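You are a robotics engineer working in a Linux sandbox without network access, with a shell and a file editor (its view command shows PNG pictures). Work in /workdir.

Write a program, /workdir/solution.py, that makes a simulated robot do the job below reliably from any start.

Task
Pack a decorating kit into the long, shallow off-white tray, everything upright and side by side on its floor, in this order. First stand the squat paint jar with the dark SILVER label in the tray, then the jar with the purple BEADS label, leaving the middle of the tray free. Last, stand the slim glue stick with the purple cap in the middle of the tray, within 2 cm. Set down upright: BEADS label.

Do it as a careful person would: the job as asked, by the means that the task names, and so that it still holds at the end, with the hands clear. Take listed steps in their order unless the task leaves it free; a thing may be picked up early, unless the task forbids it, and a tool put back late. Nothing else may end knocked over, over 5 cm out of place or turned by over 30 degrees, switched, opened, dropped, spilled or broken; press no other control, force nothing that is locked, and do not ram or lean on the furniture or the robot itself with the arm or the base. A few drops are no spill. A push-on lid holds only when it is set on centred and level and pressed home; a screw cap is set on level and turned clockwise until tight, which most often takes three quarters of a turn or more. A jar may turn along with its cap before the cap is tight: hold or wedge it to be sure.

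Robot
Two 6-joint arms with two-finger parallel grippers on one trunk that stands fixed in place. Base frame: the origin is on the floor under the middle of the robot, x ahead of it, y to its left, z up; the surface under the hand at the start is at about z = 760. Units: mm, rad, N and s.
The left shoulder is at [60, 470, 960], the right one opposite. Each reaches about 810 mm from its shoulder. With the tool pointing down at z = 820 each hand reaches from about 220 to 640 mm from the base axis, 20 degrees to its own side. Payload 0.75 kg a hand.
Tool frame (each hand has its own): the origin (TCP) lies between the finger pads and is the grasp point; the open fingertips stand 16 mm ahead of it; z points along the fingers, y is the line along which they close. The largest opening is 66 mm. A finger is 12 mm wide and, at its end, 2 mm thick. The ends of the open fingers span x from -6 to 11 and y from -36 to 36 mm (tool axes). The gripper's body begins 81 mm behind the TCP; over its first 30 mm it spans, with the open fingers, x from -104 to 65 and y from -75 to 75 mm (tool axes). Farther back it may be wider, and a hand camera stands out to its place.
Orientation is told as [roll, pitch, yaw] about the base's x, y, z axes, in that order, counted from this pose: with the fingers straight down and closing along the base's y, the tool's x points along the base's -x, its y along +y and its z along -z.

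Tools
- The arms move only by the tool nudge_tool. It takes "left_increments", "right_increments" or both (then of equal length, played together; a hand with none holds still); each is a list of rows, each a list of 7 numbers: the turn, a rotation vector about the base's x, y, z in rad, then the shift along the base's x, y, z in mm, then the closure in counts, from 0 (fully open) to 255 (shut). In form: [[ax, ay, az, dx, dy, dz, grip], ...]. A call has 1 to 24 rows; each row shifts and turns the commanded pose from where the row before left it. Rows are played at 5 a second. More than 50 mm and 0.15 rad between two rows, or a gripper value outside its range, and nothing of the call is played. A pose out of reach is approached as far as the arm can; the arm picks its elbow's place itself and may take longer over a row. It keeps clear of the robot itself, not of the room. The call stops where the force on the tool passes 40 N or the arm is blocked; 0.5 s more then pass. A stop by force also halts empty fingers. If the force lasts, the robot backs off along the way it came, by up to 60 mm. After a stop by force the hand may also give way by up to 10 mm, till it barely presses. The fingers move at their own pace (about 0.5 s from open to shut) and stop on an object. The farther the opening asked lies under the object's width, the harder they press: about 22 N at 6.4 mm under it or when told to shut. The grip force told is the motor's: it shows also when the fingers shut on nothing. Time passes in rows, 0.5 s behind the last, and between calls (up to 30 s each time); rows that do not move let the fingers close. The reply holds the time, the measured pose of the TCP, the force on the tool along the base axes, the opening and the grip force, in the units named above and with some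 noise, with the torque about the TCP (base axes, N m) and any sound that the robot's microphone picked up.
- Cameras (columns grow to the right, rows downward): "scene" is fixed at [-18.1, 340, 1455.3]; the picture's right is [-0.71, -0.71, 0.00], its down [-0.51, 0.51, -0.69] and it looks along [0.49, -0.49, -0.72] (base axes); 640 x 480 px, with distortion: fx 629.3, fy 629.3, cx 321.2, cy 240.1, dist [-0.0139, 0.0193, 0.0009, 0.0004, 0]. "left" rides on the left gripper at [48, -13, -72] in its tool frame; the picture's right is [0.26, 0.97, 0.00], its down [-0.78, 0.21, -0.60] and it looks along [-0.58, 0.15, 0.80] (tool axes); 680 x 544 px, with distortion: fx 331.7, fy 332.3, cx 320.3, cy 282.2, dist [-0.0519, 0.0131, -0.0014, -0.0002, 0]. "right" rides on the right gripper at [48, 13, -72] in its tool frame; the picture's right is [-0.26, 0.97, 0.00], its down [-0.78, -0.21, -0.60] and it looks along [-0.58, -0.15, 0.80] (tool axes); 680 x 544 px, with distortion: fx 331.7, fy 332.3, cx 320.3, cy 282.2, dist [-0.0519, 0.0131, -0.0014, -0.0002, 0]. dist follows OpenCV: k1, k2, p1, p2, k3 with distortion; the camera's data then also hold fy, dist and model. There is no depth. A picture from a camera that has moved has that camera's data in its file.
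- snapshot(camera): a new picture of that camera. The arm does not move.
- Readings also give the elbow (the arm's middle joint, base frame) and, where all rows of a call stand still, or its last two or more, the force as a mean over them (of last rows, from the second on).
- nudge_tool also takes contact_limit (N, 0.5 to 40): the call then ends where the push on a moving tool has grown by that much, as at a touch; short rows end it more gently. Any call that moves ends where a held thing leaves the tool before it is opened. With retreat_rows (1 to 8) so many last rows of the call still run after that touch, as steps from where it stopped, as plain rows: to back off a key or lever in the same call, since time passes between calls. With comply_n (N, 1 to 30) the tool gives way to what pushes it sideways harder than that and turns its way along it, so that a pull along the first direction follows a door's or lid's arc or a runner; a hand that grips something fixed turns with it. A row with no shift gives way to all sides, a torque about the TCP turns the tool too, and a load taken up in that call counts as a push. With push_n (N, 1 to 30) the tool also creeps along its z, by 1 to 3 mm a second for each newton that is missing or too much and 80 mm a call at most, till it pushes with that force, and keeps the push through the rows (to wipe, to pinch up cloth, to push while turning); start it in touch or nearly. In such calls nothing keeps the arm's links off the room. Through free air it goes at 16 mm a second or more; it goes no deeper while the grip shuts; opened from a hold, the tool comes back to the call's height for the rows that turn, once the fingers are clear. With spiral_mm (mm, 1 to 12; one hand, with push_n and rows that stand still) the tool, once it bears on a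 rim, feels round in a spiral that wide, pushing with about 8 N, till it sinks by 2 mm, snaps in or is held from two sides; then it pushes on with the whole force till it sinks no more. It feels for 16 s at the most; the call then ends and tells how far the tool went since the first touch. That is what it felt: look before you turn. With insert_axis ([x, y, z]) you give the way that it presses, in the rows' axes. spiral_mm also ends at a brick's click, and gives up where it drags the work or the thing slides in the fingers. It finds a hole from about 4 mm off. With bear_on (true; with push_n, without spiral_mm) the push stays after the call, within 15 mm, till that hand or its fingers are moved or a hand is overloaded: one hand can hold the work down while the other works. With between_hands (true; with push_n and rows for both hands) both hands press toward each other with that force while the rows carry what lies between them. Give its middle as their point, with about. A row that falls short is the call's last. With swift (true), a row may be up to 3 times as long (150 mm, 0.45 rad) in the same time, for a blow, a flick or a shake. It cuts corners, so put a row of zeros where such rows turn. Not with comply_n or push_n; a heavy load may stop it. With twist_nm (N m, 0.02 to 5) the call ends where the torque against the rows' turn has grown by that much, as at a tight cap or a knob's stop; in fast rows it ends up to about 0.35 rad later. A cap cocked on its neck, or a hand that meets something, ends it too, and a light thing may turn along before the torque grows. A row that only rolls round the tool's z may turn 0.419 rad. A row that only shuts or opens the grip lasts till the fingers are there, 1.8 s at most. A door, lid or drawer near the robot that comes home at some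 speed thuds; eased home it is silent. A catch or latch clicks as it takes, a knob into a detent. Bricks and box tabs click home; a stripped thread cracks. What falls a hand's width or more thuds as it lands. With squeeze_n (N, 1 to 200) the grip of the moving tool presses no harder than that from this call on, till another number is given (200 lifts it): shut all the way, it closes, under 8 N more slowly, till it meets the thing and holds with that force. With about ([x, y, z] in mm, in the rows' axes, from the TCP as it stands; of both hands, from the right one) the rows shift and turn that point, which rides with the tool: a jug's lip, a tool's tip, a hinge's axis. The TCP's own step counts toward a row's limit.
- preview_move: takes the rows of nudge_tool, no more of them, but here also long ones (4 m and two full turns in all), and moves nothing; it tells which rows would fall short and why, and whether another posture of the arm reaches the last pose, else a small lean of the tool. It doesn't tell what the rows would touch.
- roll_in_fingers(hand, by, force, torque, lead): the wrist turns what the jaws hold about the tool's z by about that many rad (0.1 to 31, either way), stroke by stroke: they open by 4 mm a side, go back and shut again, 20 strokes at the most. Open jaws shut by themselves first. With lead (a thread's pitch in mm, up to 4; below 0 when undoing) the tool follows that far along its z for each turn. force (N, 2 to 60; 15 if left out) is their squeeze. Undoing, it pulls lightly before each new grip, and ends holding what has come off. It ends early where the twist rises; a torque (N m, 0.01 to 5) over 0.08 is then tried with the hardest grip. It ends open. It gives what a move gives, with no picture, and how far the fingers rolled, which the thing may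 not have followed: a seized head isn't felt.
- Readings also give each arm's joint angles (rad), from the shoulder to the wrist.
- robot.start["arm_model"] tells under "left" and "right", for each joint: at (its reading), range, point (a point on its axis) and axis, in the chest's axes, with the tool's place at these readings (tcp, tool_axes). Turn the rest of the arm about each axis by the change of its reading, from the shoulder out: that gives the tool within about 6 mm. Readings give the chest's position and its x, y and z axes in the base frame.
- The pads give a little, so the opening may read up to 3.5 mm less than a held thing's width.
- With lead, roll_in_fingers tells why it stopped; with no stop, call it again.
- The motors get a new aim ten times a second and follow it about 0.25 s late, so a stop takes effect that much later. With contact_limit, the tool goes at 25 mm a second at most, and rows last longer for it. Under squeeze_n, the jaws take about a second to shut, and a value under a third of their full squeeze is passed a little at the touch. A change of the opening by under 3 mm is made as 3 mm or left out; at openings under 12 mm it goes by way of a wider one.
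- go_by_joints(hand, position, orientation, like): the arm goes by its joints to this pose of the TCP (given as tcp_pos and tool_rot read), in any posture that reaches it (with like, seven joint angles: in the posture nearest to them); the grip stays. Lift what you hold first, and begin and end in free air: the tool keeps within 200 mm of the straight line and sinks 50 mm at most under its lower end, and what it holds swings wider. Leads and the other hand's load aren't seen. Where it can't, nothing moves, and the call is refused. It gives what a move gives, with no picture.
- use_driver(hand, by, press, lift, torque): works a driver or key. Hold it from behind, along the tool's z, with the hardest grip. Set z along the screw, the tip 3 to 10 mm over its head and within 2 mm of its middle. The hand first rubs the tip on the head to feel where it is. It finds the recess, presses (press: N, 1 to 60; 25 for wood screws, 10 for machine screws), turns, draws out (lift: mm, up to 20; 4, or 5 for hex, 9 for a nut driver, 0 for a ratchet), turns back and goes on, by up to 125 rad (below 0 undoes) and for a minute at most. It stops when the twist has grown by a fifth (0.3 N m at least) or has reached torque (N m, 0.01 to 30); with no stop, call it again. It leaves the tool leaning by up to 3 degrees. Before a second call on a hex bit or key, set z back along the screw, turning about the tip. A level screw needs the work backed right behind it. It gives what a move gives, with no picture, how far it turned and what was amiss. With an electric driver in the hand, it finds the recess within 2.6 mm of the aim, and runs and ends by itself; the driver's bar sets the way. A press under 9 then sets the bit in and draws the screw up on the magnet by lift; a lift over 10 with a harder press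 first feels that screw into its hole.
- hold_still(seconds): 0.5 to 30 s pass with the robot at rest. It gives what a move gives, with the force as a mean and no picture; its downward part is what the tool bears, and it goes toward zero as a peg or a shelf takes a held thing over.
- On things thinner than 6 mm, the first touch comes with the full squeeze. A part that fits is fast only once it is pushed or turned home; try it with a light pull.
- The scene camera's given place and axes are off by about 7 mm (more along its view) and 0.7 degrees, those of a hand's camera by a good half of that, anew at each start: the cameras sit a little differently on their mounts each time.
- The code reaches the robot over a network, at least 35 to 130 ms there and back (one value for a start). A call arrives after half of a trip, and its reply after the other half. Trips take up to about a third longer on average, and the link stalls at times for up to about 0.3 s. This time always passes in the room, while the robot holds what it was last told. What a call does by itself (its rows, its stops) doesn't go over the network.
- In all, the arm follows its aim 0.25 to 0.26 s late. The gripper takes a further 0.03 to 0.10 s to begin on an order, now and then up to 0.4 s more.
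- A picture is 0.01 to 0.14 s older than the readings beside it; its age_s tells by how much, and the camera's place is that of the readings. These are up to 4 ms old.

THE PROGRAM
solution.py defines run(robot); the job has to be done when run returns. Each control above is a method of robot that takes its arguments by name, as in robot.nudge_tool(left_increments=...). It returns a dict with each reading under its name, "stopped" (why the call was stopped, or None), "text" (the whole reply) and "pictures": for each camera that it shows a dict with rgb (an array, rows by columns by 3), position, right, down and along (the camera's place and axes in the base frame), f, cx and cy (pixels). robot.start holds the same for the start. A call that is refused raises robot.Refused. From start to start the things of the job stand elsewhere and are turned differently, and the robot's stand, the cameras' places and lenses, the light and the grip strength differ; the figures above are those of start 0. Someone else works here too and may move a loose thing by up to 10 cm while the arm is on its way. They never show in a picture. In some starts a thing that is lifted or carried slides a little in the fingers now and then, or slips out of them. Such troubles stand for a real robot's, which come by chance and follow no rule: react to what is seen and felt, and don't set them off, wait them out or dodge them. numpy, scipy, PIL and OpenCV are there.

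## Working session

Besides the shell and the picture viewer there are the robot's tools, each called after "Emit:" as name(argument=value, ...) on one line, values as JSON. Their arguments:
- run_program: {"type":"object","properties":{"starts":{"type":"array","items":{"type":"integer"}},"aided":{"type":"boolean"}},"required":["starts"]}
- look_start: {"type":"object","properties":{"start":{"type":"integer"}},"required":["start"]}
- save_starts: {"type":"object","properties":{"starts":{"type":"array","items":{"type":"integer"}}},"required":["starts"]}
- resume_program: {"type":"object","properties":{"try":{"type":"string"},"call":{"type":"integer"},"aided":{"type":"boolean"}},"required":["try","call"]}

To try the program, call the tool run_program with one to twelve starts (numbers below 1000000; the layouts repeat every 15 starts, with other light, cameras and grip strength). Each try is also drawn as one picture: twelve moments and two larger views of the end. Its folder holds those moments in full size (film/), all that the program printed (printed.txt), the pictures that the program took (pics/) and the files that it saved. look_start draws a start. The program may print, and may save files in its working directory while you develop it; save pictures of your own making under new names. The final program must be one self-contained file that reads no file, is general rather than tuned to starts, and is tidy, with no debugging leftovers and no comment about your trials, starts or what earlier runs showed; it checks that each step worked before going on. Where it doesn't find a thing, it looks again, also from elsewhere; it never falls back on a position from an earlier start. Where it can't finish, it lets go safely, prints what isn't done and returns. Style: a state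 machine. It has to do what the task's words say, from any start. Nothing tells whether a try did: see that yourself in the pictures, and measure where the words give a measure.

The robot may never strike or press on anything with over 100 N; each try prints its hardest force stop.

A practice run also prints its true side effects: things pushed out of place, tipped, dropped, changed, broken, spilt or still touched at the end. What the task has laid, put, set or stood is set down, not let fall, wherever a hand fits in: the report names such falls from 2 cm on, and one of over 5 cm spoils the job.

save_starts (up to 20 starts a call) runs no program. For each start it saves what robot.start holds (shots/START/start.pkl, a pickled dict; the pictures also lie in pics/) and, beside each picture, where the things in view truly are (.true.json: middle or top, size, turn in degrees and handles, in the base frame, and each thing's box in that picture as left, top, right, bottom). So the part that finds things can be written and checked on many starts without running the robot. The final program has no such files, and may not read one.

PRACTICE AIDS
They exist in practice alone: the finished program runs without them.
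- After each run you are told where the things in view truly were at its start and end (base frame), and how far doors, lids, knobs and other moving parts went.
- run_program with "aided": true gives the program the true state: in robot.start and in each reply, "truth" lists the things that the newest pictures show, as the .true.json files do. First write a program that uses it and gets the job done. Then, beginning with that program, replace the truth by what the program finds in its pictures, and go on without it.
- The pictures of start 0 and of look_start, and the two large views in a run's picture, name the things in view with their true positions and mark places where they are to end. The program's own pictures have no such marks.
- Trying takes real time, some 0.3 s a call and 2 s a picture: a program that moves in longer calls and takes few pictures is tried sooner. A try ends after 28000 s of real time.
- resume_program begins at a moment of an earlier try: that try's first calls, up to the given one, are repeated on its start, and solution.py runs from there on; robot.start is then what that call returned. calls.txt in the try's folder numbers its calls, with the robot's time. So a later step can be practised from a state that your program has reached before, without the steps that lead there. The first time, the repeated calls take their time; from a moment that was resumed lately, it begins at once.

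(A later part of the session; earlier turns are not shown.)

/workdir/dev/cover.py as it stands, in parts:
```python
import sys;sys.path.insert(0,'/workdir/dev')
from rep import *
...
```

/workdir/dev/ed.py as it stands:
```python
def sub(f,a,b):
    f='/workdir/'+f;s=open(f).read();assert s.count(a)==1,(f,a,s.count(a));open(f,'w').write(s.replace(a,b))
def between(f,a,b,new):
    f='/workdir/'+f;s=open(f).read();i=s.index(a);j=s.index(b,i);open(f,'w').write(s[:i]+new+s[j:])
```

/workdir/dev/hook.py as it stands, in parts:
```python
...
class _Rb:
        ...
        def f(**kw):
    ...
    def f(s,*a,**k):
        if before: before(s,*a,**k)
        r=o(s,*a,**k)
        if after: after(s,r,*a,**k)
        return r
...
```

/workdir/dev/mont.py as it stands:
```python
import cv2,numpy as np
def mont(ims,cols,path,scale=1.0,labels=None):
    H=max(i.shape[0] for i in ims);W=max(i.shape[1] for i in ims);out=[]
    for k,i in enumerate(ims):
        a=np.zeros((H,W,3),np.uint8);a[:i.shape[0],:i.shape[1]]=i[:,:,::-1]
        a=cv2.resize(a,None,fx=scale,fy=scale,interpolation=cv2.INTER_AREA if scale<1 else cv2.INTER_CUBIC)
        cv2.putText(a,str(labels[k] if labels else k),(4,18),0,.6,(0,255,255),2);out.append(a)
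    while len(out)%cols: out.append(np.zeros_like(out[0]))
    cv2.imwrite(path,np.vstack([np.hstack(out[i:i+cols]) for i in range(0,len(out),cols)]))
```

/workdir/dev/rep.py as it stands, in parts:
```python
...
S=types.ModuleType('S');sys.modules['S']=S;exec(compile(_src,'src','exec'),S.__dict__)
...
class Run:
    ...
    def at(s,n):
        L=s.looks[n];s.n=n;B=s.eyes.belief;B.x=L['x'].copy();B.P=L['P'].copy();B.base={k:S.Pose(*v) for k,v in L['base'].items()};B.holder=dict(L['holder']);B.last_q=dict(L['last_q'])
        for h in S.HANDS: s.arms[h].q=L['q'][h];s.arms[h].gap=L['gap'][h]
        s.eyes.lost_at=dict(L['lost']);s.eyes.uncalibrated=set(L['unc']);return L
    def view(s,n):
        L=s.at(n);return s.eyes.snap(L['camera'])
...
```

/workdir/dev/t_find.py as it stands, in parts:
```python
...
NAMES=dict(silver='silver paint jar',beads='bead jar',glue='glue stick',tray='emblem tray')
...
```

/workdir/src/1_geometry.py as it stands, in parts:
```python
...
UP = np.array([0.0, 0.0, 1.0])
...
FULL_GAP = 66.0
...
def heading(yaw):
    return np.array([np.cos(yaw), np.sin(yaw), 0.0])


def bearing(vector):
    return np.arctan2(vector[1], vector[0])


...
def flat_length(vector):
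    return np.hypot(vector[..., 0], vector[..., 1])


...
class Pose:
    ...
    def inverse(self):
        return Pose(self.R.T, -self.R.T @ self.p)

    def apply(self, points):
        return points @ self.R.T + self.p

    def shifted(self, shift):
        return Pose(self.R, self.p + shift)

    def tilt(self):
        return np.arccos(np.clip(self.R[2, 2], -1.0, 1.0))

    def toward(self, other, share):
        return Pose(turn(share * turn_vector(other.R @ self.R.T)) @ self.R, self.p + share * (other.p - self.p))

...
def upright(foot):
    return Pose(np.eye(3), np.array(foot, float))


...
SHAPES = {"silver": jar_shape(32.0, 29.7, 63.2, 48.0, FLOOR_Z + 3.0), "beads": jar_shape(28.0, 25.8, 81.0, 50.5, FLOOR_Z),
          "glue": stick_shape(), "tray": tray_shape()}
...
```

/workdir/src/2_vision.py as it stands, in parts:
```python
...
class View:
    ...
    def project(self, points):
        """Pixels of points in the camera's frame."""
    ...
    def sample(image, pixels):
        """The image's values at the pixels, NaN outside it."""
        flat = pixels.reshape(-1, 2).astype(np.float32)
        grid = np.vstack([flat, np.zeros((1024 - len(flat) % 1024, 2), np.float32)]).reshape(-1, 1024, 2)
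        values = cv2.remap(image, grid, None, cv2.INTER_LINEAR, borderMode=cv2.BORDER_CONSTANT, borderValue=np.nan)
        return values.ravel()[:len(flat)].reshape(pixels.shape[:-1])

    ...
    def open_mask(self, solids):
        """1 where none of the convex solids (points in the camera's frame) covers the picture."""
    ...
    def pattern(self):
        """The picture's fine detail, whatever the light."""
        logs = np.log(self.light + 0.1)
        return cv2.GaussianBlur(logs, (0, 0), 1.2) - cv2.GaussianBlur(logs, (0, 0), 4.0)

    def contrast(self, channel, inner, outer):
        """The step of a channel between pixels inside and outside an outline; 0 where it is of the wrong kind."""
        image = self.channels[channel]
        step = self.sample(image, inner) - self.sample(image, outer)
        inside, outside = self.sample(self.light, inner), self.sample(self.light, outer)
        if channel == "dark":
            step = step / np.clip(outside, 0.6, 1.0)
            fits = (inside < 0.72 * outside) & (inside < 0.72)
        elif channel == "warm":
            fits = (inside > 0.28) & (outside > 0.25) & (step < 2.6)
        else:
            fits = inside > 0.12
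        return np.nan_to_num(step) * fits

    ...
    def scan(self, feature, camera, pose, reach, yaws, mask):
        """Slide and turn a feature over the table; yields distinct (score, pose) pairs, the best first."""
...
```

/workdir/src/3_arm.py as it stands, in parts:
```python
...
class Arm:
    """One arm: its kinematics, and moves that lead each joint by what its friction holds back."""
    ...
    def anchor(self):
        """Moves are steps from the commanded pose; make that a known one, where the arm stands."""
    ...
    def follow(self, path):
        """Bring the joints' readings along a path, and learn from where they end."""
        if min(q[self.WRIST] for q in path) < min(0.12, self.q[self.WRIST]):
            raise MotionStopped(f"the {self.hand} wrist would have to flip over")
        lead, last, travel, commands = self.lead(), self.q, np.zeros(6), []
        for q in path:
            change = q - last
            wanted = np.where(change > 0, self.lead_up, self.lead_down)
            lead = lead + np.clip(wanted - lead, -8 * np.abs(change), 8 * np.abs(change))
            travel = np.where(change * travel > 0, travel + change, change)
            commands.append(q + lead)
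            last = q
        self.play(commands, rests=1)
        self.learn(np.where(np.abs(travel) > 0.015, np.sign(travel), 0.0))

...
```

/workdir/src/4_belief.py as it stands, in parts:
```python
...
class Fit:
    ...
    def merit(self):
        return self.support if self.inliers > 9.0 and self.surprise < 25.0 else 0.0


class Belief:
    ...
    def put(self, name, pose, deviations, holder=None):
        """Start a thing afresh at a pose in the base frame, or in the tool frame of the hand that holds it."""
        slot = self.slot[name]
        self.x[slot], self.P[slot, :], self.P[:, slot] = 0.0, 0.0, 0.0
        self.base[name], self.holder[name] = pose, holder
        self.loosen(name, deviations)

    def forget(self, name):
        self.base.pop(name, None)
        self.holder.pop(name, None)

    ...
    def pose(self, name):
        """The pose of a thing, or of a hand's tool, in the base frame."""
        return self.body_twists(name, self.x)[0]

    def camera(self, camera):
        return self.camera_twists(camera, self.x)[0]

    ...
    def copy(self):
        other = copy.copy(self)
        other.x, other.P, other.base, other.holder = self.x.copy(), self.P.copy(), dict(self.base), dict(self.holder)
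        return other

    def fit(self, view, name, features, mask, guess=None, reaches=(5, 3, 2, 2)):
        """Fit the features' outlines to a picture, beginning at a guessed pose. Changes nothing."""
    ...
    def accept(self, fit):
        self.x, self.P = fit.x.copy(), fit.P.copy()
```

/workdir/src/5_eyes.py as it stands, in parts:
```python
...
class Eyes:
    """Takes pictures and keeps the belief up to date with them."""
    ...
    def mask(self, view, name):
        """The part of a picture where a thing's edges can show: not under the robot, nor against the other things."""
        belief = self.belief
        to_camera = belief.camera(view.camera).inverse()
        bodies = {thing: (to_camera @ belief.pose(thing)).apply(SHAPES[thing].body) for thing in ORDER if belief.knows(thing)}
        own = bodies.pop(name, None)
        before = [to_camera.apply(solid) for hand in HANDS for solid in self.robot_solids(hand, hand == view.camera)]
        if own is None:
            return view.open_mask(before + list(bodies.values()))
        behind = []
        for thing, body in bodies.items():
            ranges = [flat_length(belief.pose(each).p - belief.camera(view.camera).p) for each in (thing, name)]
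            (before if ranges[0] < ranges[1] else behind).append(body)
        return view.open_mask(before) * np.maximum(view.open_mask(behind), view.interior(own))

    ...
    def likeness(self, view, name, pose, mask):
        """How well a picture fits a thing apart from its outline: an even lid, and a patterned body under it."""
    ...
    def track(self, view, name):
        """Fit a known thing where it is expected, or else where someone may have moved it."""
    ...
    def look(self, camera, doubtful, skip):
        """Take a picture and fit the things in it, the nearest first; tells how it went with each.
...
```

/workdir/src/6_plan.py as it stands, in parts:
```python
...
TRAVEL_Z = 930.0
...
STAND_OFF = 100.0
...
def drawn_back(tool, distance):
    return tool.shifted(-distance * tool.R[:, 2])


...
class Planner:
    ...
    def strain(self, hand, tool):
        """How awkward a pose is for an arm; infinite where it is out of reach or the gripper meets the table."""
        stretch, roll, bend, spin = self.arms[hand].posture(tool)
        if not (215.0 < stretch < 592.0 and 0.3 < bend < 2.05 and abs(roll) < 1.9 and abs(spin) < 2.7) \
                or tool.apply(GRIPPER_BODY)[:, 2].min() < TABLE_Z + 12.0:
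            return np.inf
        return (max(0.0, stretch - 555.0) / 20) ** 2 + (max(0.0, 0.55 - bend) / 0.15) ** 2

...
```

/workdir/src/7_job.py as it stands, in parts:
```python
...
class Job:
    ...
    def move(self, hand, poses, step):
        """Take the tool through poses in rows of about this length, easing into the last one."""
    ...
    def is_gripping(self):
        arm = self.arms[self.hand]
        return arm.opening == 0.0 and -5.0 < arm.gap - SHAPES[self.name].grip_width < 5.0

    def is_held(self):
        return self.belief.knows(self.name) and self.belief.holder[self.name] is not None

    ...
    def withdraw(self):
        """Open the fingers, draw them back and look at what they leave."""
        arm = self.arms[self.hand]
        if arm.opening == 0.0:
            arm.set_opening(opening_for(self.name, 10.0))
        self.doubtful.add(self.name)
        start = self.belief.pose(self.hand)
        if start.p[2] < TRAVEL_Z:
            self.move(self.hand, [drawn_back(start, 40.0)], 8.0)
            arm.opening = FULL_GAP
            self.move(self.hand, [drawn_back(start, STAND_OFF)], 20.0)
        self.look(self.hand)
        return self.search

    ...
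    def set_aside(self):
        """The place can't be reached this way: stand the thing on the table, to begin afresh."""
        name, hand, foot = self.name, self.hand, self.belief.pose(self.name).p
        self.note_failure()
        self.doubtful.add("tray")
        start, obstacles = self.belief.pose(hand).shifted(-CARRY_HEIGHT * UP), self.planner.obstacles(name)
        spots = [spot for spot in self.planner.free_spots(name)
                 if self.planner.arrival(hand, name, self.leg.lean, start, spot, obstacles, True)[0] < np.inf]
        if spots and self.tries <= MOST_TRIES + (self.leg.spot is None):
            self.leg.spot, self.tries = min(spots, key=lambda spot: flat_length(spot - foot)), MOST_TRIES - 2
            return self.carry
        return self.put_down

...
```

```bash
cd /workdir && python3 - <<'E'
import sys;sys.path.insert(0,'/workdir/dev')
from ed import *
sub('src/7_job.py','''        if start.p[2] < TRAVEL_Z:
            self.move(self.hand, [drawn_back(start, 40.0)], 8.0)
            arm.opening = FULL_GAP
            self.move(self.hand, [drawn_back(start, STAND_OFF)], 20.0)
''','''        end = drawn_back(start, STAND_OFF)
        if self.planner.strain(self.hand, end) == np.inf:
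            end = start.shifted(STAND_OFF * UP)
        if start.p[2] < TRAVEL_Z:
            self.move(self.hand, [start.toward(end, 0.4)], 8.0)
            arm.opening = FULL_GAP
            self.move(self.hand, [end], 20.0)
''')
sub('src/7_job.py',"Open the fingers, draw them back and look","Open the fingers, draw them back or else up, and look")
sub('src/3_arm.py',"min(0.12, self.q[self.WRIST])","min(0.12, self.q[self.WRIST] - 0.05)")
E
tail -22 runs/016_start12/dbg.txt | grep look | cut -c1-120; sed -n '/SET_ASIDE/,$p' runs/016_start9/dbg.txt | grep -v "move [lr]\|trim" | head -24 | cut -c1-200; grep "#50 " runs/016_start8/dbg.txt | cut -c1-150
```

```text
   #153 look l s:seen(0.87/33/0) b:seen(0.63/39/1) t:hidd(0.75/35/0)  inhand[ 1.5  1.1 97.8] gap66.1 intray[-6.1 -0.7  4
   #155 look S s:seen(1.00/17/0) b:seen(0.98/15/0)  inhand[-239.8  228.7  176.4] gap66.1 intray[-6.1 -0.6  4. ] tilt0.0 
   #157 look l s:seen(0.93/23/0) b:seen(0.98/21/0) t:seen(0.91/61/1)  inhand[-79.5   0.7 145.8] gap66.1 intray[-6.2 -0.5
   #159 look l s:seen(0.94/24/0) b:seen(0.62/15/0) t:seen(0.77/53/1)  inhand[-82.4   0.5 143.5] gap66.1 intray[-6.3 -0.5
   #161 look l s:seen(0.94/27/0) b:seen(0.99/19/0) g:seen(0.96/32/0) t:seen(0.90/53/0)  inhand[-78.5   1.1 145.3] gap66.
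   #163 look S s:seen(0.99/17/0) b:seen(0.98/15/0)  inhand[-241.4  228.8  176.9] gap66.1 intray[-4.7 -2.4  4.1] tilt1.3 
SET_ASIDE beads 
CARRY beads 
   #52 look r b:hidd(0.41/18/0) g:seen(0.84/25/0) t:seen(0.71/34/1)  inhand[ 0.2 -0.  -0.3] gap49.9 intray[ 34.4 171.1  35.1] tilt0.4  TRUE[ 33.8 171.4] z35 t1 tray[543.0, 23.0],-35,t0 
HOVER beads 
   #54 look r b:hidd(0.34/14/0) g:seen(0.83/48/0)  inhand[ 0.2 -0.  -0.3] gap49.9 intray[ 36.5 162.7  22.8] tilt2.2  TRUE[ 36.2 164.5] z22 t2 tray[543.0, 23.0],-35,t0 
LOWER beads 
   #55 dip 50 got [-3 47  0  0  0  2]  inhand[ 0.2 -0.  -0.3] gap49.9 intray[ 34.6 171.7  -1.3] tilt0.7
   #56 look r b:hidd(0.18/7/0)  inhand[ 0.2 -0.  -0.3] gap49.9 intray[ 34.6 171.7  -1.3] tilt0.7  TRUE[ 34.6 172. ] z0 t1 tray[543.0, 23.0],-35,t0 
RELEASE beads 
WITHDRAW beads 
   #60 look r s:seen(0.92/28/0) b:seen(0.93/39/5) g:seen(0.85/27/1) t:seen(0.63/27/0)  inhand[ 3.8  6.3 96.9] gap65.9 intray[ 41.6 169.2   0. ] tilt0.0  TRUE[ 41.3 169.3] z0 t0 tray[543.0, 23.0],-35,t
SEARCH beads []
SCOUT beads []
PLAN beads 
APPROACH beads right c5.3 lean40 yaw77/41 spotNone
   #62 look r b:hidd(0.79/15/1) g:seen(0.71/23/0) t:seen(0.57/21/1)  inhand[  3.   -2.2 100.9] gap65.9 intray[ 41.6 169.2   0. ] tilt0.0  TRUE[ 41.3 169.3] z0 t0 tray[543.0, 23.0],-35,t0 
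WITHDRAW beads 
   #65 look r s:seen(0.88/21/0) b:seen(0.87/18/1) g:seen(0.67/20/2) t:seen(0.70/33/0)  inhand[  4.6  -2.6 201.9] gap65.9 intray[ 41.1 168.8   0. ] tilt0.0  TRUE[ 41.3 169.3] z0 t0 tray[543.0, 23.0],-3
SEARCH beads []
SCOUT beads []
PLAN beads 
APPROACH beads right c6.9 lean40 yaw112/41 spotNone
   #67 look r b:seen(0.52/15/0) g:seen(0.51/22/0) t:hidd(0.47/26/1)  inhand[-3.8 -3.6 96.1] gap65.9 intray[ 41.2 168.9   0. ] tilt0.0  TRUE[ 41.3 169.3] z0 t0 tray[543.0, 23.0],-35,t0 
   #69 look r b:seen(0.45/17/0) g:seen(0.45/24/0) t:hidd(0.40/23/0)  inhand[ 1.6  3.5 62.4] gap65.9 intray[ 41.3 168.9   0. ] tilt0.0  TRUE[ 41.3 169.3] z0 t0 tray[543.0, 23.0],-35,t0 
   #50 look r s:miss(0.15/15/1) b:seen(0.98/60/0) t:seen(0.74/62/1)  inhand[ 0.3 -0.2 -0. ] gap49.7 intray[-50.3   3.7  31.7] tilt0.8  TRUE[-51.3   3.
```

```bash
cd /workdir && python3 - <<'E'
import sys,cv2
sys.path.insert(0,'dev')
from mont import mont
L=[('016_start9',54),('016_start9',62),('016_start9',69),('016_start8',50),('016_start12',153),('016_start12',157)]
mont([cv2.imread(f'runs/{d}/o_{n:03d}.jpg')[:,:,::-1] for d,n in L],3,'m.png',.8,[f'{d[4:]} {n}' for d,n in L])
E
```

```text
(no output)
```

View /workdir/m.png

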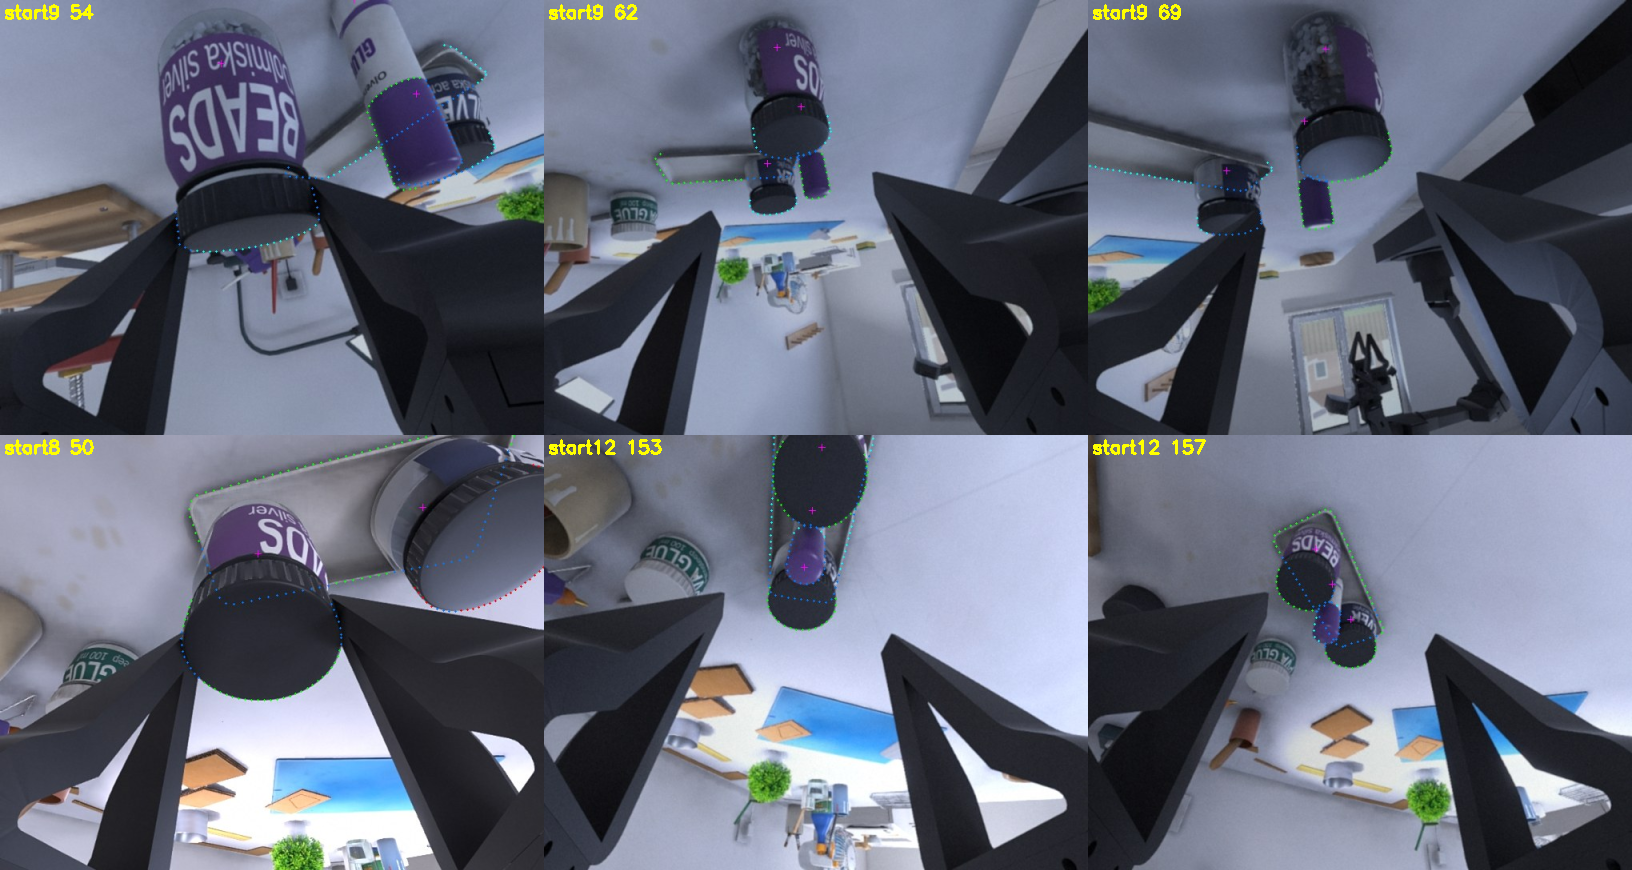

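```bash
cd /workdir && cat dev/verd.py; cat dev/t_find.py
```

```text
# replay all looks with the current code; list verdicts other than seen/hidden
from rep import *
from collections import Counter
for d in sorted(sum((glob.glob(f'/workdir/runs/{a}*') for a in sys.argv[1:]),[])):
    R=Run(d);out='';C=Counter()
    for n,L in R.looks.items():
        if n>130: break
        R.at(n);R.eyes.held_pattern=None
        r=R.eyes.look(L['camera'],set(L['doubtful']),L['skip']);C.update((L['camera'][0]=='s',k[0],v[0]) for k,v in r.items() if k=='tray')
        x=[k[0]+v[:2] for k,v in r.items() if v in('moved','missing')]
        if x: out+=f" {n}{'S' if L['camera']=='scene' else ''}:{','.join(x)}"
    print(d.split('/')[-1],out,'| scene tray seen',C[True,'t','s'],'hid',C[True,'t','h'],flush=True)
import sys,pickle,json,time,glob
exec(''.join(open(f).read() for f in sorted(glob.glob('/workdir/src/[1-5]*.py'))))
np.set_printoptions(precision=0,suppress=True,linewidth=200)
NAMES=dict(silver='silver paint jar',beads='bead jar',glue='glue stick',tray='emblem tray')
class Rb: Refused=KeyError
oc=Eyes.candidates;C={}
def cand(s,v,n,*a): C[n]=oc(s,v,n,*a);return C[n]
Eyes.candidates=cand
for i in map(int,sys.argv[1:]):
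    s=pickle.load(open(f'/workdir/shots/{i}/start.pkl','rb'));rb=Rb();rb.start=s
    T={t['name']:np.array(t['centre']) for t in json.load(open(f'/workdir/shots/{i%15}/pics/000_scene.true.json'))['things'] if 'centre' in t}
    T.update({t['name']:np.array(t['centre']) for t in json.load(open(f'/workdir/shots/{i}/pics/000_scene.true.json'))['things'] if 'centre' in t})
    e=Eyes(rb,{h:Arm(rb,h) for h in HANDS});V=e.first_views;t=time.time();[e.calibrate_fingers(V[h]) for h in HANDS];ok=[h not in e.uncalibrated for h in HANDS];e.discover(V['scene'],list(SHAPES));B=e.belief
    out=f'{i}: {"" if all(ok) else ok}';bad=not all(ok)
    for n in SHAPES:
        g=[m for m,p in C[n] if flat_length(p.p-T[NAMES[n]])<40];f=[m for m,p in C[n] if flat_length(p.p-T[NAMES[n]])>=40]
        st='' if B.knows(n) and flat_length(B.pose(n).p-T[NAMES[n]])<40 else '!WRONG' if B.knows(n) else '!NONE'
        out+=f' {n[0]}{max(g,default=0):.2f}/{max(f,default=0):.2f}{st}';bad|=bool(st) or max(f,default=0)>.47 or max(g,default=0)<.5
    if bad: print(out,f'{time.time()-t:.0f}s',flush=True)
```

```bash
cd /workdir && cat > dev/verd.py <<'E'
# replay all looks with the current code; list verdicts other than seen/hidden, count seen/hidden per thing
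from rep import *
from collections import Counter
C=Counter()
for d in sorted(sum((glob.glob(f'/workdir/runs/{a}*') for a in sys.argv[1:]),[])):
    R=Run(d);out=''
    for n,L in R.looks.items():
        R.at(n);R.eyes.held_pattern=None
        if R.eyes.lost_at: continue
        r=R.eyes.look(L['camera'],set(L['doubtful']),L['skip']);C.update(('S' if L['camera']=='scene' else 'H')+k[0]+':'+v[:2] for k,v in r.items())
        x=[k[0]+v[:2] for k,v in r.items() if v in('moved','missing')]
        if x: out+=f" {n}{'S' if L['camera']=='scene' else ''}:{','.join(x)}"
    if out: print(d.split('/')[-1],out,flush=True)
print(sorted((k,v) for k,v in C.items() if 'hi' not in k))
E
cd dev; export OMP_NUM_THREADS=1; python3 verd.py 014 016 > /tmp/v0.txt & sleep 3; python3 - <<'E'
import sys;sys.path.insert(0,'/workdir/dev')
from ed import *
sub('src/2_vision.py',"fits = (inside < 0.72 * outside) & (inside < 0.72)","fits = (inside < 0.82 * outside) & (inside < 0.8)")
sub('src/5_eyes.py','''            (before if ranges[0] < ranges[1] else behind).append(body)
''','''            if ranges[0] < ranges[1]:
                before.append(body)
            elif (name, thing) != ("glue", "silver"):
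                behind.append(body)
''')
sub('src/5_eyes.py',"not under the robot, nor against the other things.","not under other things, nor against one of its colour.")
E
python3 verd.py 014 016 > /tmp/v1.txt; wait; cat /tmp/v0.txt; echo; cat /tmp/v1.txt
```

```text
014_start14  125:smi
014_start23  53:smi 55:smi
016_start11  102:bmo,tmo 103:bmo,tmo
016_start8  50:smi
[('Hb:mo', 2), ('Hb:se', 239), ('Hg:se', 221), ('Hs:mi', 4), ('Hs:se', 313), ('Ht:mo', 2), ('Ht:se', 254), ('Sb:se', 76), ('Sg:se', 55), ('Ss:se', 84), ('St:se', 75)]

014_start23  53:smi 55:smi
016_start11  102:bmo,tmo 103:bmo,tmo
[('Hb:mo', 2), ('Hb:se', 241), ('Hg:se', 239), ('Hs:mi', 2), ('Hs:se', 315), ('Ht:mo', 2), ('Ht:se', 254), ('Sb:se', 76), ('Sg:se', 61), ('Ss:se', 84), ('St:se', 75)]
```

```bash
cd /workdir; export OMP_NUM_THREADS=1; (python3 dev/t_find.py $(seq 0 29) > /tmp/f0.txt &  python3 dev/t_find.py $(seq 30 59) > /tmp/f1.txt; wait); cat /tmp/f0.txt /tmp/f1.txt; grep -E "#(9[89]|10[0-6]) " runs/016_start11/dbg.txt | cut -c1-250; python3 - <<'E'
import sys,cv2
sys.path.insert(0,'dev')
from mont import mont
L=[('016_start11',102),('016_start11',103),('014_start23',53)]
mont([cv2.imread(f'runs/{d}/o_{n:03d}.jpg')[:,:,::-1] for d,n in L],3,'m.png',.8,[f'{d[4:]} {n}' for d,n in L])
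E
```

```text
9:  s0.89/0.00 b0.93/0.00 g0.96/0.00 t0.61/0.52 6s
15:  s0.97/0.00 b0.98/0.47 g0.84/0.00 t0.77/0.00 6s
17:  s0.99/0.53 b0.99/0.41 g0.91/0.00 t0.91/0.00 4s
22:  s0.00/0.00!NONE b0.98/0.28 g0.75/0.00 t0.57/0.00 6s
25:  s0.91/0.34 b0.97/0.48 g0.62/0.00 t0.73/0.00 4s
30:  s0.63/0.00 b0.00/0.60!NONE g0.50/0.00 t0.85/0.00 8s
35:  s0.94/0.00 b0.97/0.32 g0.81/0.00 t0.72/0.50 6s
41:  s0.99/0.00 b0.98/0.34 g0.96/0.00 t0.65/0.48 6s
44:  s0.98/0.61 b0.80/0.36 g0.86/0.00 t0.69/0.00 6s
48:  s0.92/0.00 b0.94/0.30 g0.88/0.00 t0.88/0.62 6s
49:  s0.96/0.47 b0.97/0.41 g0.92/0.00 t0.75/0.00 4s
50:  s0.95/0.87 b0.98/0.35 g0.50/0.00 t0.80/0.57 6s
   #98 move r [299.3  76.3 882.8] err(r,t,z) [-1.1  0.4 -1.3] lead [ -1 -50 -18  -2   6   5]
   #99 look S s:seen(0.97/23/0) b:seen(0.98/14/0) t:seen(0.62/18/0)  inhand[-0.7  0.1 -1.3] gap23.4 intray[-40.5 268.4  30.9] tilt0.9  TRUE[-41.6 268.1] z31 t0 tray[553.0, -20.0],60,t0 
   #100 look r g:seen(0.68/65/0)  inhand[-0.7  0.1 -1.3] gap23.4 intray[-40.5 268.4  30.9] tilt0.9  TRUE[-41.6 268.1] z31 t0 tray[553.0, -20.0],60,t0 
   #101 STOPPED INJECTED drop gaps 65.9 23.4
   #101 TEXT right hand out of reach, approached as far as the arm can: row 13 (row 13: the arm is stretched; short by 1.0 mm and 0.07 rad)
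   #102 look r b:move(0.96/34/0) g:seen(0.73/73/0) t:move(0.81/73/0)  inhand[-0.7  0.1 -1.3] gap23.4 intray[-49.9 107.4  40. ] tilt18.8  TRUE[-33.2  97.5] z27 t21 tray[553.0, -20.0],60,t0 
   #103 look r b:move(0.96/34/0) g:seen(0.72/71/0) t:move(0.79/72/1)  inhand[-0.7  0.1 -1.3] gap23.4 intray[-40.4 101.8  42.2] tilt18.6  TRUE[-26.8  96.5] z38 t19 tray[553.0, -20.0],60,t0 
   #104 look S s:seen(0.97/23/0) b:seen(0.90/14/2) t:seen(0.68/25/0)  inhand[-0.7  0.1 -1.3] gap23.4 intray[-40.6 102.3  42.4] tilt18.5  TRUE[-26.8  96.5] z38 t19 tray[553.0, -20.0],60,t0 
   #105 look r b:seen(0.96/34/0) g:seen(0.74/73/0) t:seen(0.94/90/0)  inhand[-0.7  0.1 -1.3] gap23.4 intray[-40.5 102.4  42.6] tilt18.5  TRUE[-26.8  96.5] z38 t19 tray[553.0, -20.0],60,t0 
```

View /workdir/m.png

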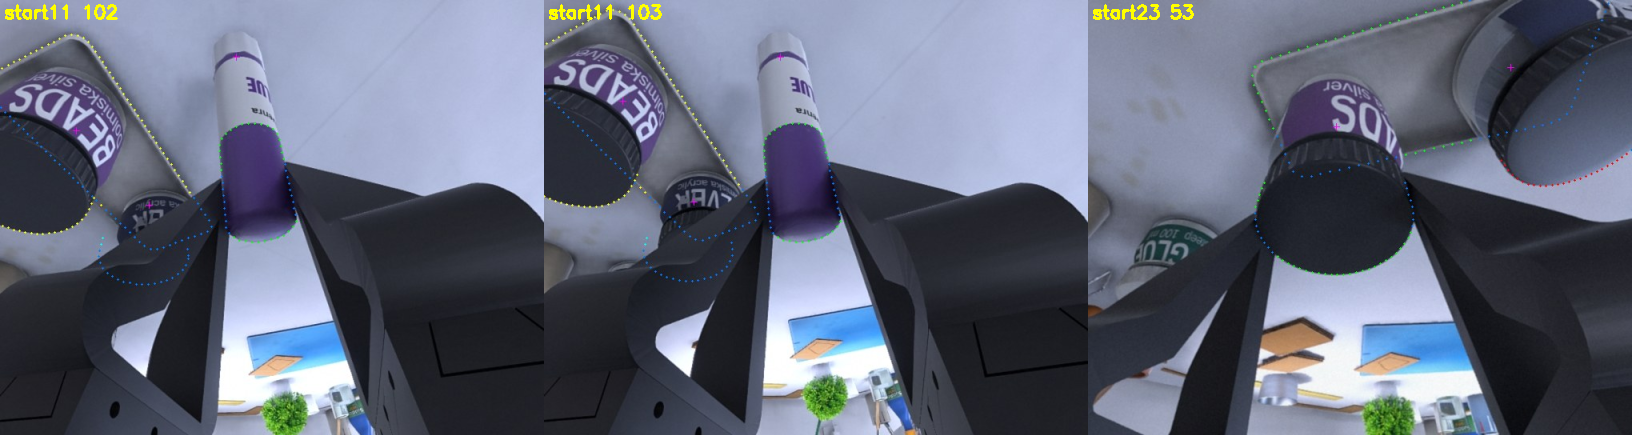

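```bash
cd /workdir; export OMP_NUM_THREADS=1; python3 - <<'E'
import sys;sys.path.insert(0,'/workdir/dev')
from ed import *
sub('src/7_job.py','''        self.doubtful.add("tray")
        if self.is_held() and self.is_gripping():
            self.look(self.hand)
            return self.lift
''','''        self.doubtful.add("tray")
        self.arms[self.hand].anchor()
        if self.is_held() and self.is_gripping():
            return self.lift
''')
sub('dev/t_find.py',"    if bad: print(out,","    out+=''.join(f' {n[0]}@{p.p[:2]}' for n in SHAPES for m,p in C[n] if m>.47 and flat_length(p.p-T[NAMES[n]])>=40)\n    if bad: print(out,")
E
python3 dev/t_find.py 17 25 30 44 48 50; python3 - <<'E'
import sys,cv2
sys.path.insert(0,'dev')
from mont import mont
L=[30,44,50]
mont([cv2.imread(f'shots/{d}/pics/000_scene.png')[:,:,::-1] for d in L],3,'m.png',.85,L)
E
```

```text
17:  s0.99/0.53 b0.99/0.41 g0.91/0.00 t0.91/0.00 s@[ 731. -121.] 4s
25:  s0.91/0.34 b0.97/0.48 g0.62/0.00 t0.73/0.00 b@[439. 229.] 4s
30:  s0.63/0.00 b0.00/0.60!NONE g0.50/0.00 t0.85/0.00 b@[449. 169.] 7s
44:  s0.98/0.61 b0.80/0.36 g0.86/0.00 t0.69/0.00 s@[444. -92.] 6s
48:  s0.92/0.00 b0.94/0.30 g0.88/0.00 t0.88/0.62 t@[ 604. -322.] 6s
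50:  s0.95/0.87 b0.98/0.35 g0.50/0.00 t0.80/0.57 s@[ 431. -134.] t@[ 552. -340.] 6s
```

View /workdir/m.png

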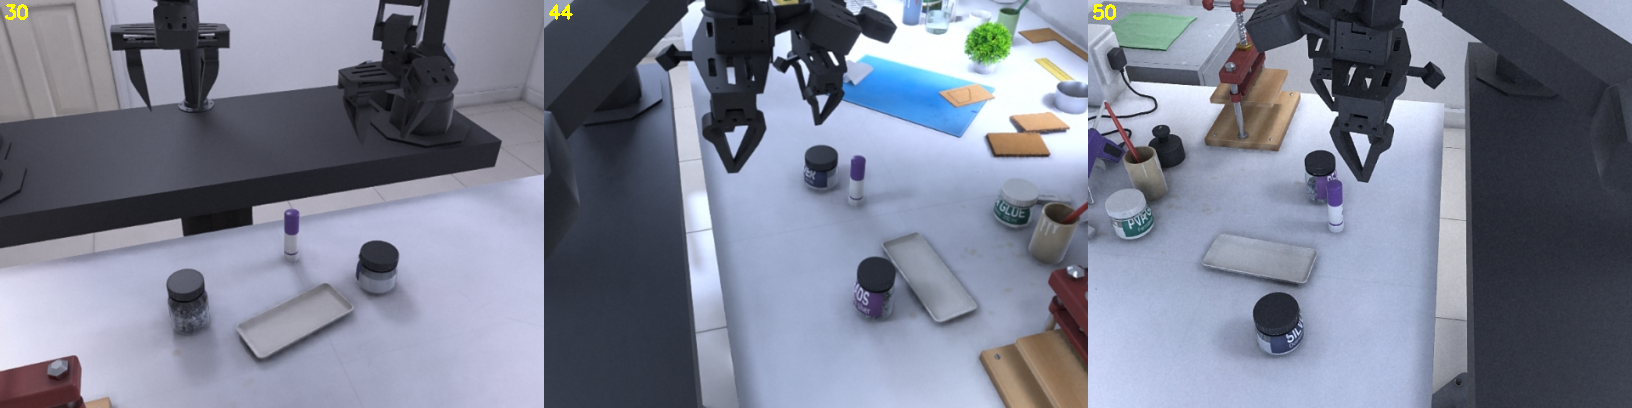

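```bash
cd /workdir; export OMP_NUM_THREADS=1; cat > dev/ident.py <<'E'
from rep import *
import json
def cues(e,v,true,hyp,pose0):
    B=e.belief;t=B.copy();sh=S.SHAPES[hyp];cam=B.camera(v.camera).p
    top=pose0.apply(S.SHAPES[true].height*S.UP);ray=top-cam;p=cam+ray*((760+sh.height-cam[2])/ray[2]);hit=S.upright([p[0],p[1],760])
    keep=dict(B.base),dict(B.holder);B.forget(true);other='silver' if true=='beads' else 'beads'
    if hyp!=true: B.forget(hyp)
    m=e.mask(v,hyp);t=B.copy();t.put(hyp,hit,[40,40,0,0,0,0]);f=t.fit(v,hyp,[sh.feature],m,reaches=(8,5,3,2,2));t.accept(f);pose=t.pose(hyp)
    lk=e.likeness(v,hyp,pose,m);rel=B.camera(v.camera).inverse()@pose
    side=np.array([sh.radius*S.heading(S.bearing(rel.inverse().p)+a)+z*S.UP for a in np.linspace(-1.2,1.2,17) for z in np.linspace(3,sh.label_top,12)])
    px=v.project(rel.apply(side));ok=v.sample(m*v.open_mask([rel.apply(sh.feature.points)]),px)>.5;px=px[ok]
    B.base,B.holder=keep
    if ok.sum()<25: return [f.merit(),lk,ok.sum()]+[np.nan]*5
    li=v.sample(v.light,px);pu=v.sample(v.channels['purple'],px);wa=v.sample(v.channels['warm'],px)/13;wa=wa-np.median(v.channels['warm'])/13
    return [f.merit(),lk,ok.sum(),np.mean(pu/np.maximum(li,.2)>2.2),np.mean((wa<-.25)&(pu/np.maximum(li,.2)<2.2)),np.median(li),np.percentile(li,25),np.percentile(np.abs(v.sample(v.pattern(),px)),50)]
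rows=[]
class Rb: Refused=KeyError
if sys.argv[1]=='shots':
  for i in range(60):
    s=pickle.load(open(f'/workdir/shots/{i}/start.pkl','rb'));rb=Rb();rb.start=s
    T={t['name']:np.array(t['centre']) for t in json.load(open(f'/workdir/shots/{i}/pics/000_scene.true.json'))['things'] if 'centre' in t}
    e=S.Eyes(rb,{h:S.Arm(rb,h) for h in S.HANDS});v=e.first_views['scene']
    for n in('silver','beads'):
        if NAMES[n] not in T: continue
        c=T[NAMES[n]].copy();c[2]=760;hits=list(v.scan(S.SHAPES[n].feature,e.belief.camera('scene'),S.upright(c),25,[0],e.mask(v,n)))
        if hits: rows.append((i,n,cues(e,v,n,n,hits[0][1]),cues(e,v,n,'silver' if n=='beads' else 'beads',hits[0][1])))
else:
  for d in sorted(sum((glob.glob(f'/workdir/runs/{a}*') for a in sys.argv[2:]),[])):
    R=Run(d)
    for k,L in list(R.looks.items()):
      if L['camera']=='scene' or any(L['holder'].values()): continue
      for n in('silver','beads'):
        if L.get('res',{}).get(n)!='seen' or n not in L['base']: continue
        v=R.view(k);e=R.eyes;e.track(v,n);p=e.belief.pose(n)
        if p.tilt()>.05 or abs(p.p[2]-760)>1 or np.linalg.norm(e.belief.camera(v.camera).p-p.p)<200: continue
        rows.append((d[-11:]+f'#{k}',n,cues(e,v,n,n,p),cues(e,v,n,'silver' if n=='beads' else 'beads',p)))
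pickle.dump(rows,open(f'/tmp/ident_{sys.argv[1]}.pkl','wb'))
for n in('silver','beads'):
    for j,w in((2,'true hyp'),(3,'false hyp')):
        A=np.array([r[j] for r in rows if r[1]==n],float);print(n,w,len(A),'merit,likeness,n,purple,navy,med,q25,tex')
        print(np.nanpercentile(A,[0,5,50,95,100],axis=0))
    print('close calls',[(r[0],round(r[2][0],2),round(r[3][0],2)) for r in rows if r[1]==n and r[3][0]>r[2][0]-.1][:14])
E
cd dev; python3 ident.py shots > /tmp/i0.txt 2>&1 & python3 ident.py runs 014 016 > /tmp/i1.txt 2>&1; wait; cat /tmp/i0.txt /tmp/i1.txt
```

```text
silver true hyp 60 merit,likeness,n,purple,navy,med,q25,tex
[[  0.     0.    79.     0.     0.     0.39   0.29   0.04]
 [  0.8    1.   167.     0.     0.     0.5    0.37   0.05]
 [  0.97   1.   193.5    0.     0.08   0.55   0.45   0.07]
 [  0.99   1.   202.05   0.     0.16   0.71   0.62   0.09]
 [  1.     1.   204.     0.02   0.19   0.74   0.66   0.09]]
silver false hyp 60 merit,likeness,n,purple,navy,med,q25,tex
[[  0.     0.    88.     0.     0.     0.43   0.34   0.03]
 [  0.3    1.   178.9    0.     0.     0.53   0.41   0.04]
 [  0.38   1.   197.     0.     0.08   0.59   0.48   0.05]
 [  0.45   1.   202.05   0.     0.14   0.71   0.6    0.08]
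 [  0.6    1.   204.     0.08   0.18   0.74   0.63   0.09]]
close calls [(22, 0.0, 0.0), (30, np.float64(0.62), np.float64(0.6))]
beads true hyp 60 merit,likeness,n,purple,navy,med,q25,tex
[[  0.72   0.   169.     0.     0.     0.39   0.32   0.04]
 [  0.86   1.   176.     0.     0.     0.42   0.35   0.04]
 [  0.98   1.   196.5    0.14   0.     0.48   0.4    0.05]
 [  0.99   1.   202.     0.25   0.     0.56   0.5    0.06]
 [  1.     1.   204.     0.47   0.     0.63   0.55   0.07]]
beads false hyp 60 merit,likeness,n,purple,navy,med,q25,tex
[[  0.23   0.   158.     0.     0.     0.36   0.3    0.03]
 [  0.24   1.   165.85   0.     0.     0.42   0.34   0.04]
 [  0.29   1.   195.     0.14   0.     0.5    0.4    0.05]
 [  0.37   1.   202.     0.3    0.     0.6    0.52   0.07]
 [  0.87   1.   203.     0.55   0.01   0.66   0.55   0.08]]
close calls []
silver true hyp 17 merit,likeness,n,purple,navy,med,q25,tex
[[  0.82   1.   188.     0.     0.03   0.48   0.36   0.03]
 [  0.87   1.   199.2    0.     0.03   0.48   0.39   0.04]
 [  0.95   1.   204.     0.     0.1    0.61   0.44   0.06]
 [  0.96   1.   204.     0.     0.25   0.66   0.51   0.07]
 [  0.97   1.   204.     0.     0.26   0.69   0.52   0.08]]
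silver false hyp 17 merit,likeness,n,purple,navy,med,q25,tex
[[  0.18   1.   165.     0.     0.03   0.51   0.43   0.01]
 [  0.45   1.   193.8    0.     0.03   0.53   0.44   0.01]
 [  0.75   1.   204.     0.     0.08   0.69   0.52   0.04]
 [  0.91   1.   204.     0.     0.16   0.76   0.63   0.05]
 [  0.94   1.   204.     0.     0.16   0.8    0.65   0.06]]
close calls [('014_start13#5', np.float64(0.96), np.float64(0.94)), ('014_start13#22', np.float64(0.93), np.float64(0.9))]
beads true hyp 39 merit,likeness,n,purple,navy,med,q25,tex
[[  0.57   0.   125.     0.12   0.     0.47   0.37   0.03]
 [  0.82   0.   196.5    0.17   0.     0.47   0.38   0.03]
 [  0.91   1.   204.     0.25   0.     0.61   0.48   0.05]
 [  0.94   1.   204.     0.31   0.     0.65   0.55   0.08]
 [  0.95   1.   204.     0.32   0.01   0.65   0.56   0.09]]
beads false hyp 39 merit,likeness,n,purple,navy,med,q25,tex
[[  0.     0.   169.     0.1    0.     0.4    0.3    0.04]
 [  0.17   0.   182.6    0.24   0.     0.42   0.33   0.04]
 [  0.59   1.   204.     0.35   0.     0.59   0.45   0.06]
 [  0.91   1.   204.     0.46   0.     0.64   0.54   0.12]
 [  0.91   1.   204.     0.51   0.01   0.66   0.55   0.13]]
close calls [('014_start10#29', np.float64(0.93), np.float64(0.91)), ('014_start14#39', np.float64(0.87), np.float64(0.84)), ('014_start14#55', np.float64(0.88), np.float64(0.84)), ('014_start14#72', np.float64(0.86), np.float64(0.78)), ('014_start15#33', np.float64(0.88), np.float64(0.83)), ('014_start20#37', np.float64(0.89), np.float64(0.82)), ('014_start23#40', np.float64(0.92), np.float64(0.84)), ('016_start11#45', np.float64(0.84), np.float64(0.76)), ('016_start12#34', np.float64(0.92), np.float64(0.88)), ('016_start16#29', np.float64(0.94), np.float64(0.91)), ('/016_start9#67', np.float64(0.88),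 np.float64(0.78)), ('/016_start9#85', np.float64(0.94), np.float64(0.91)), ('/016_start9#103', np.float64(0.75), np.float64(0.7))]
```

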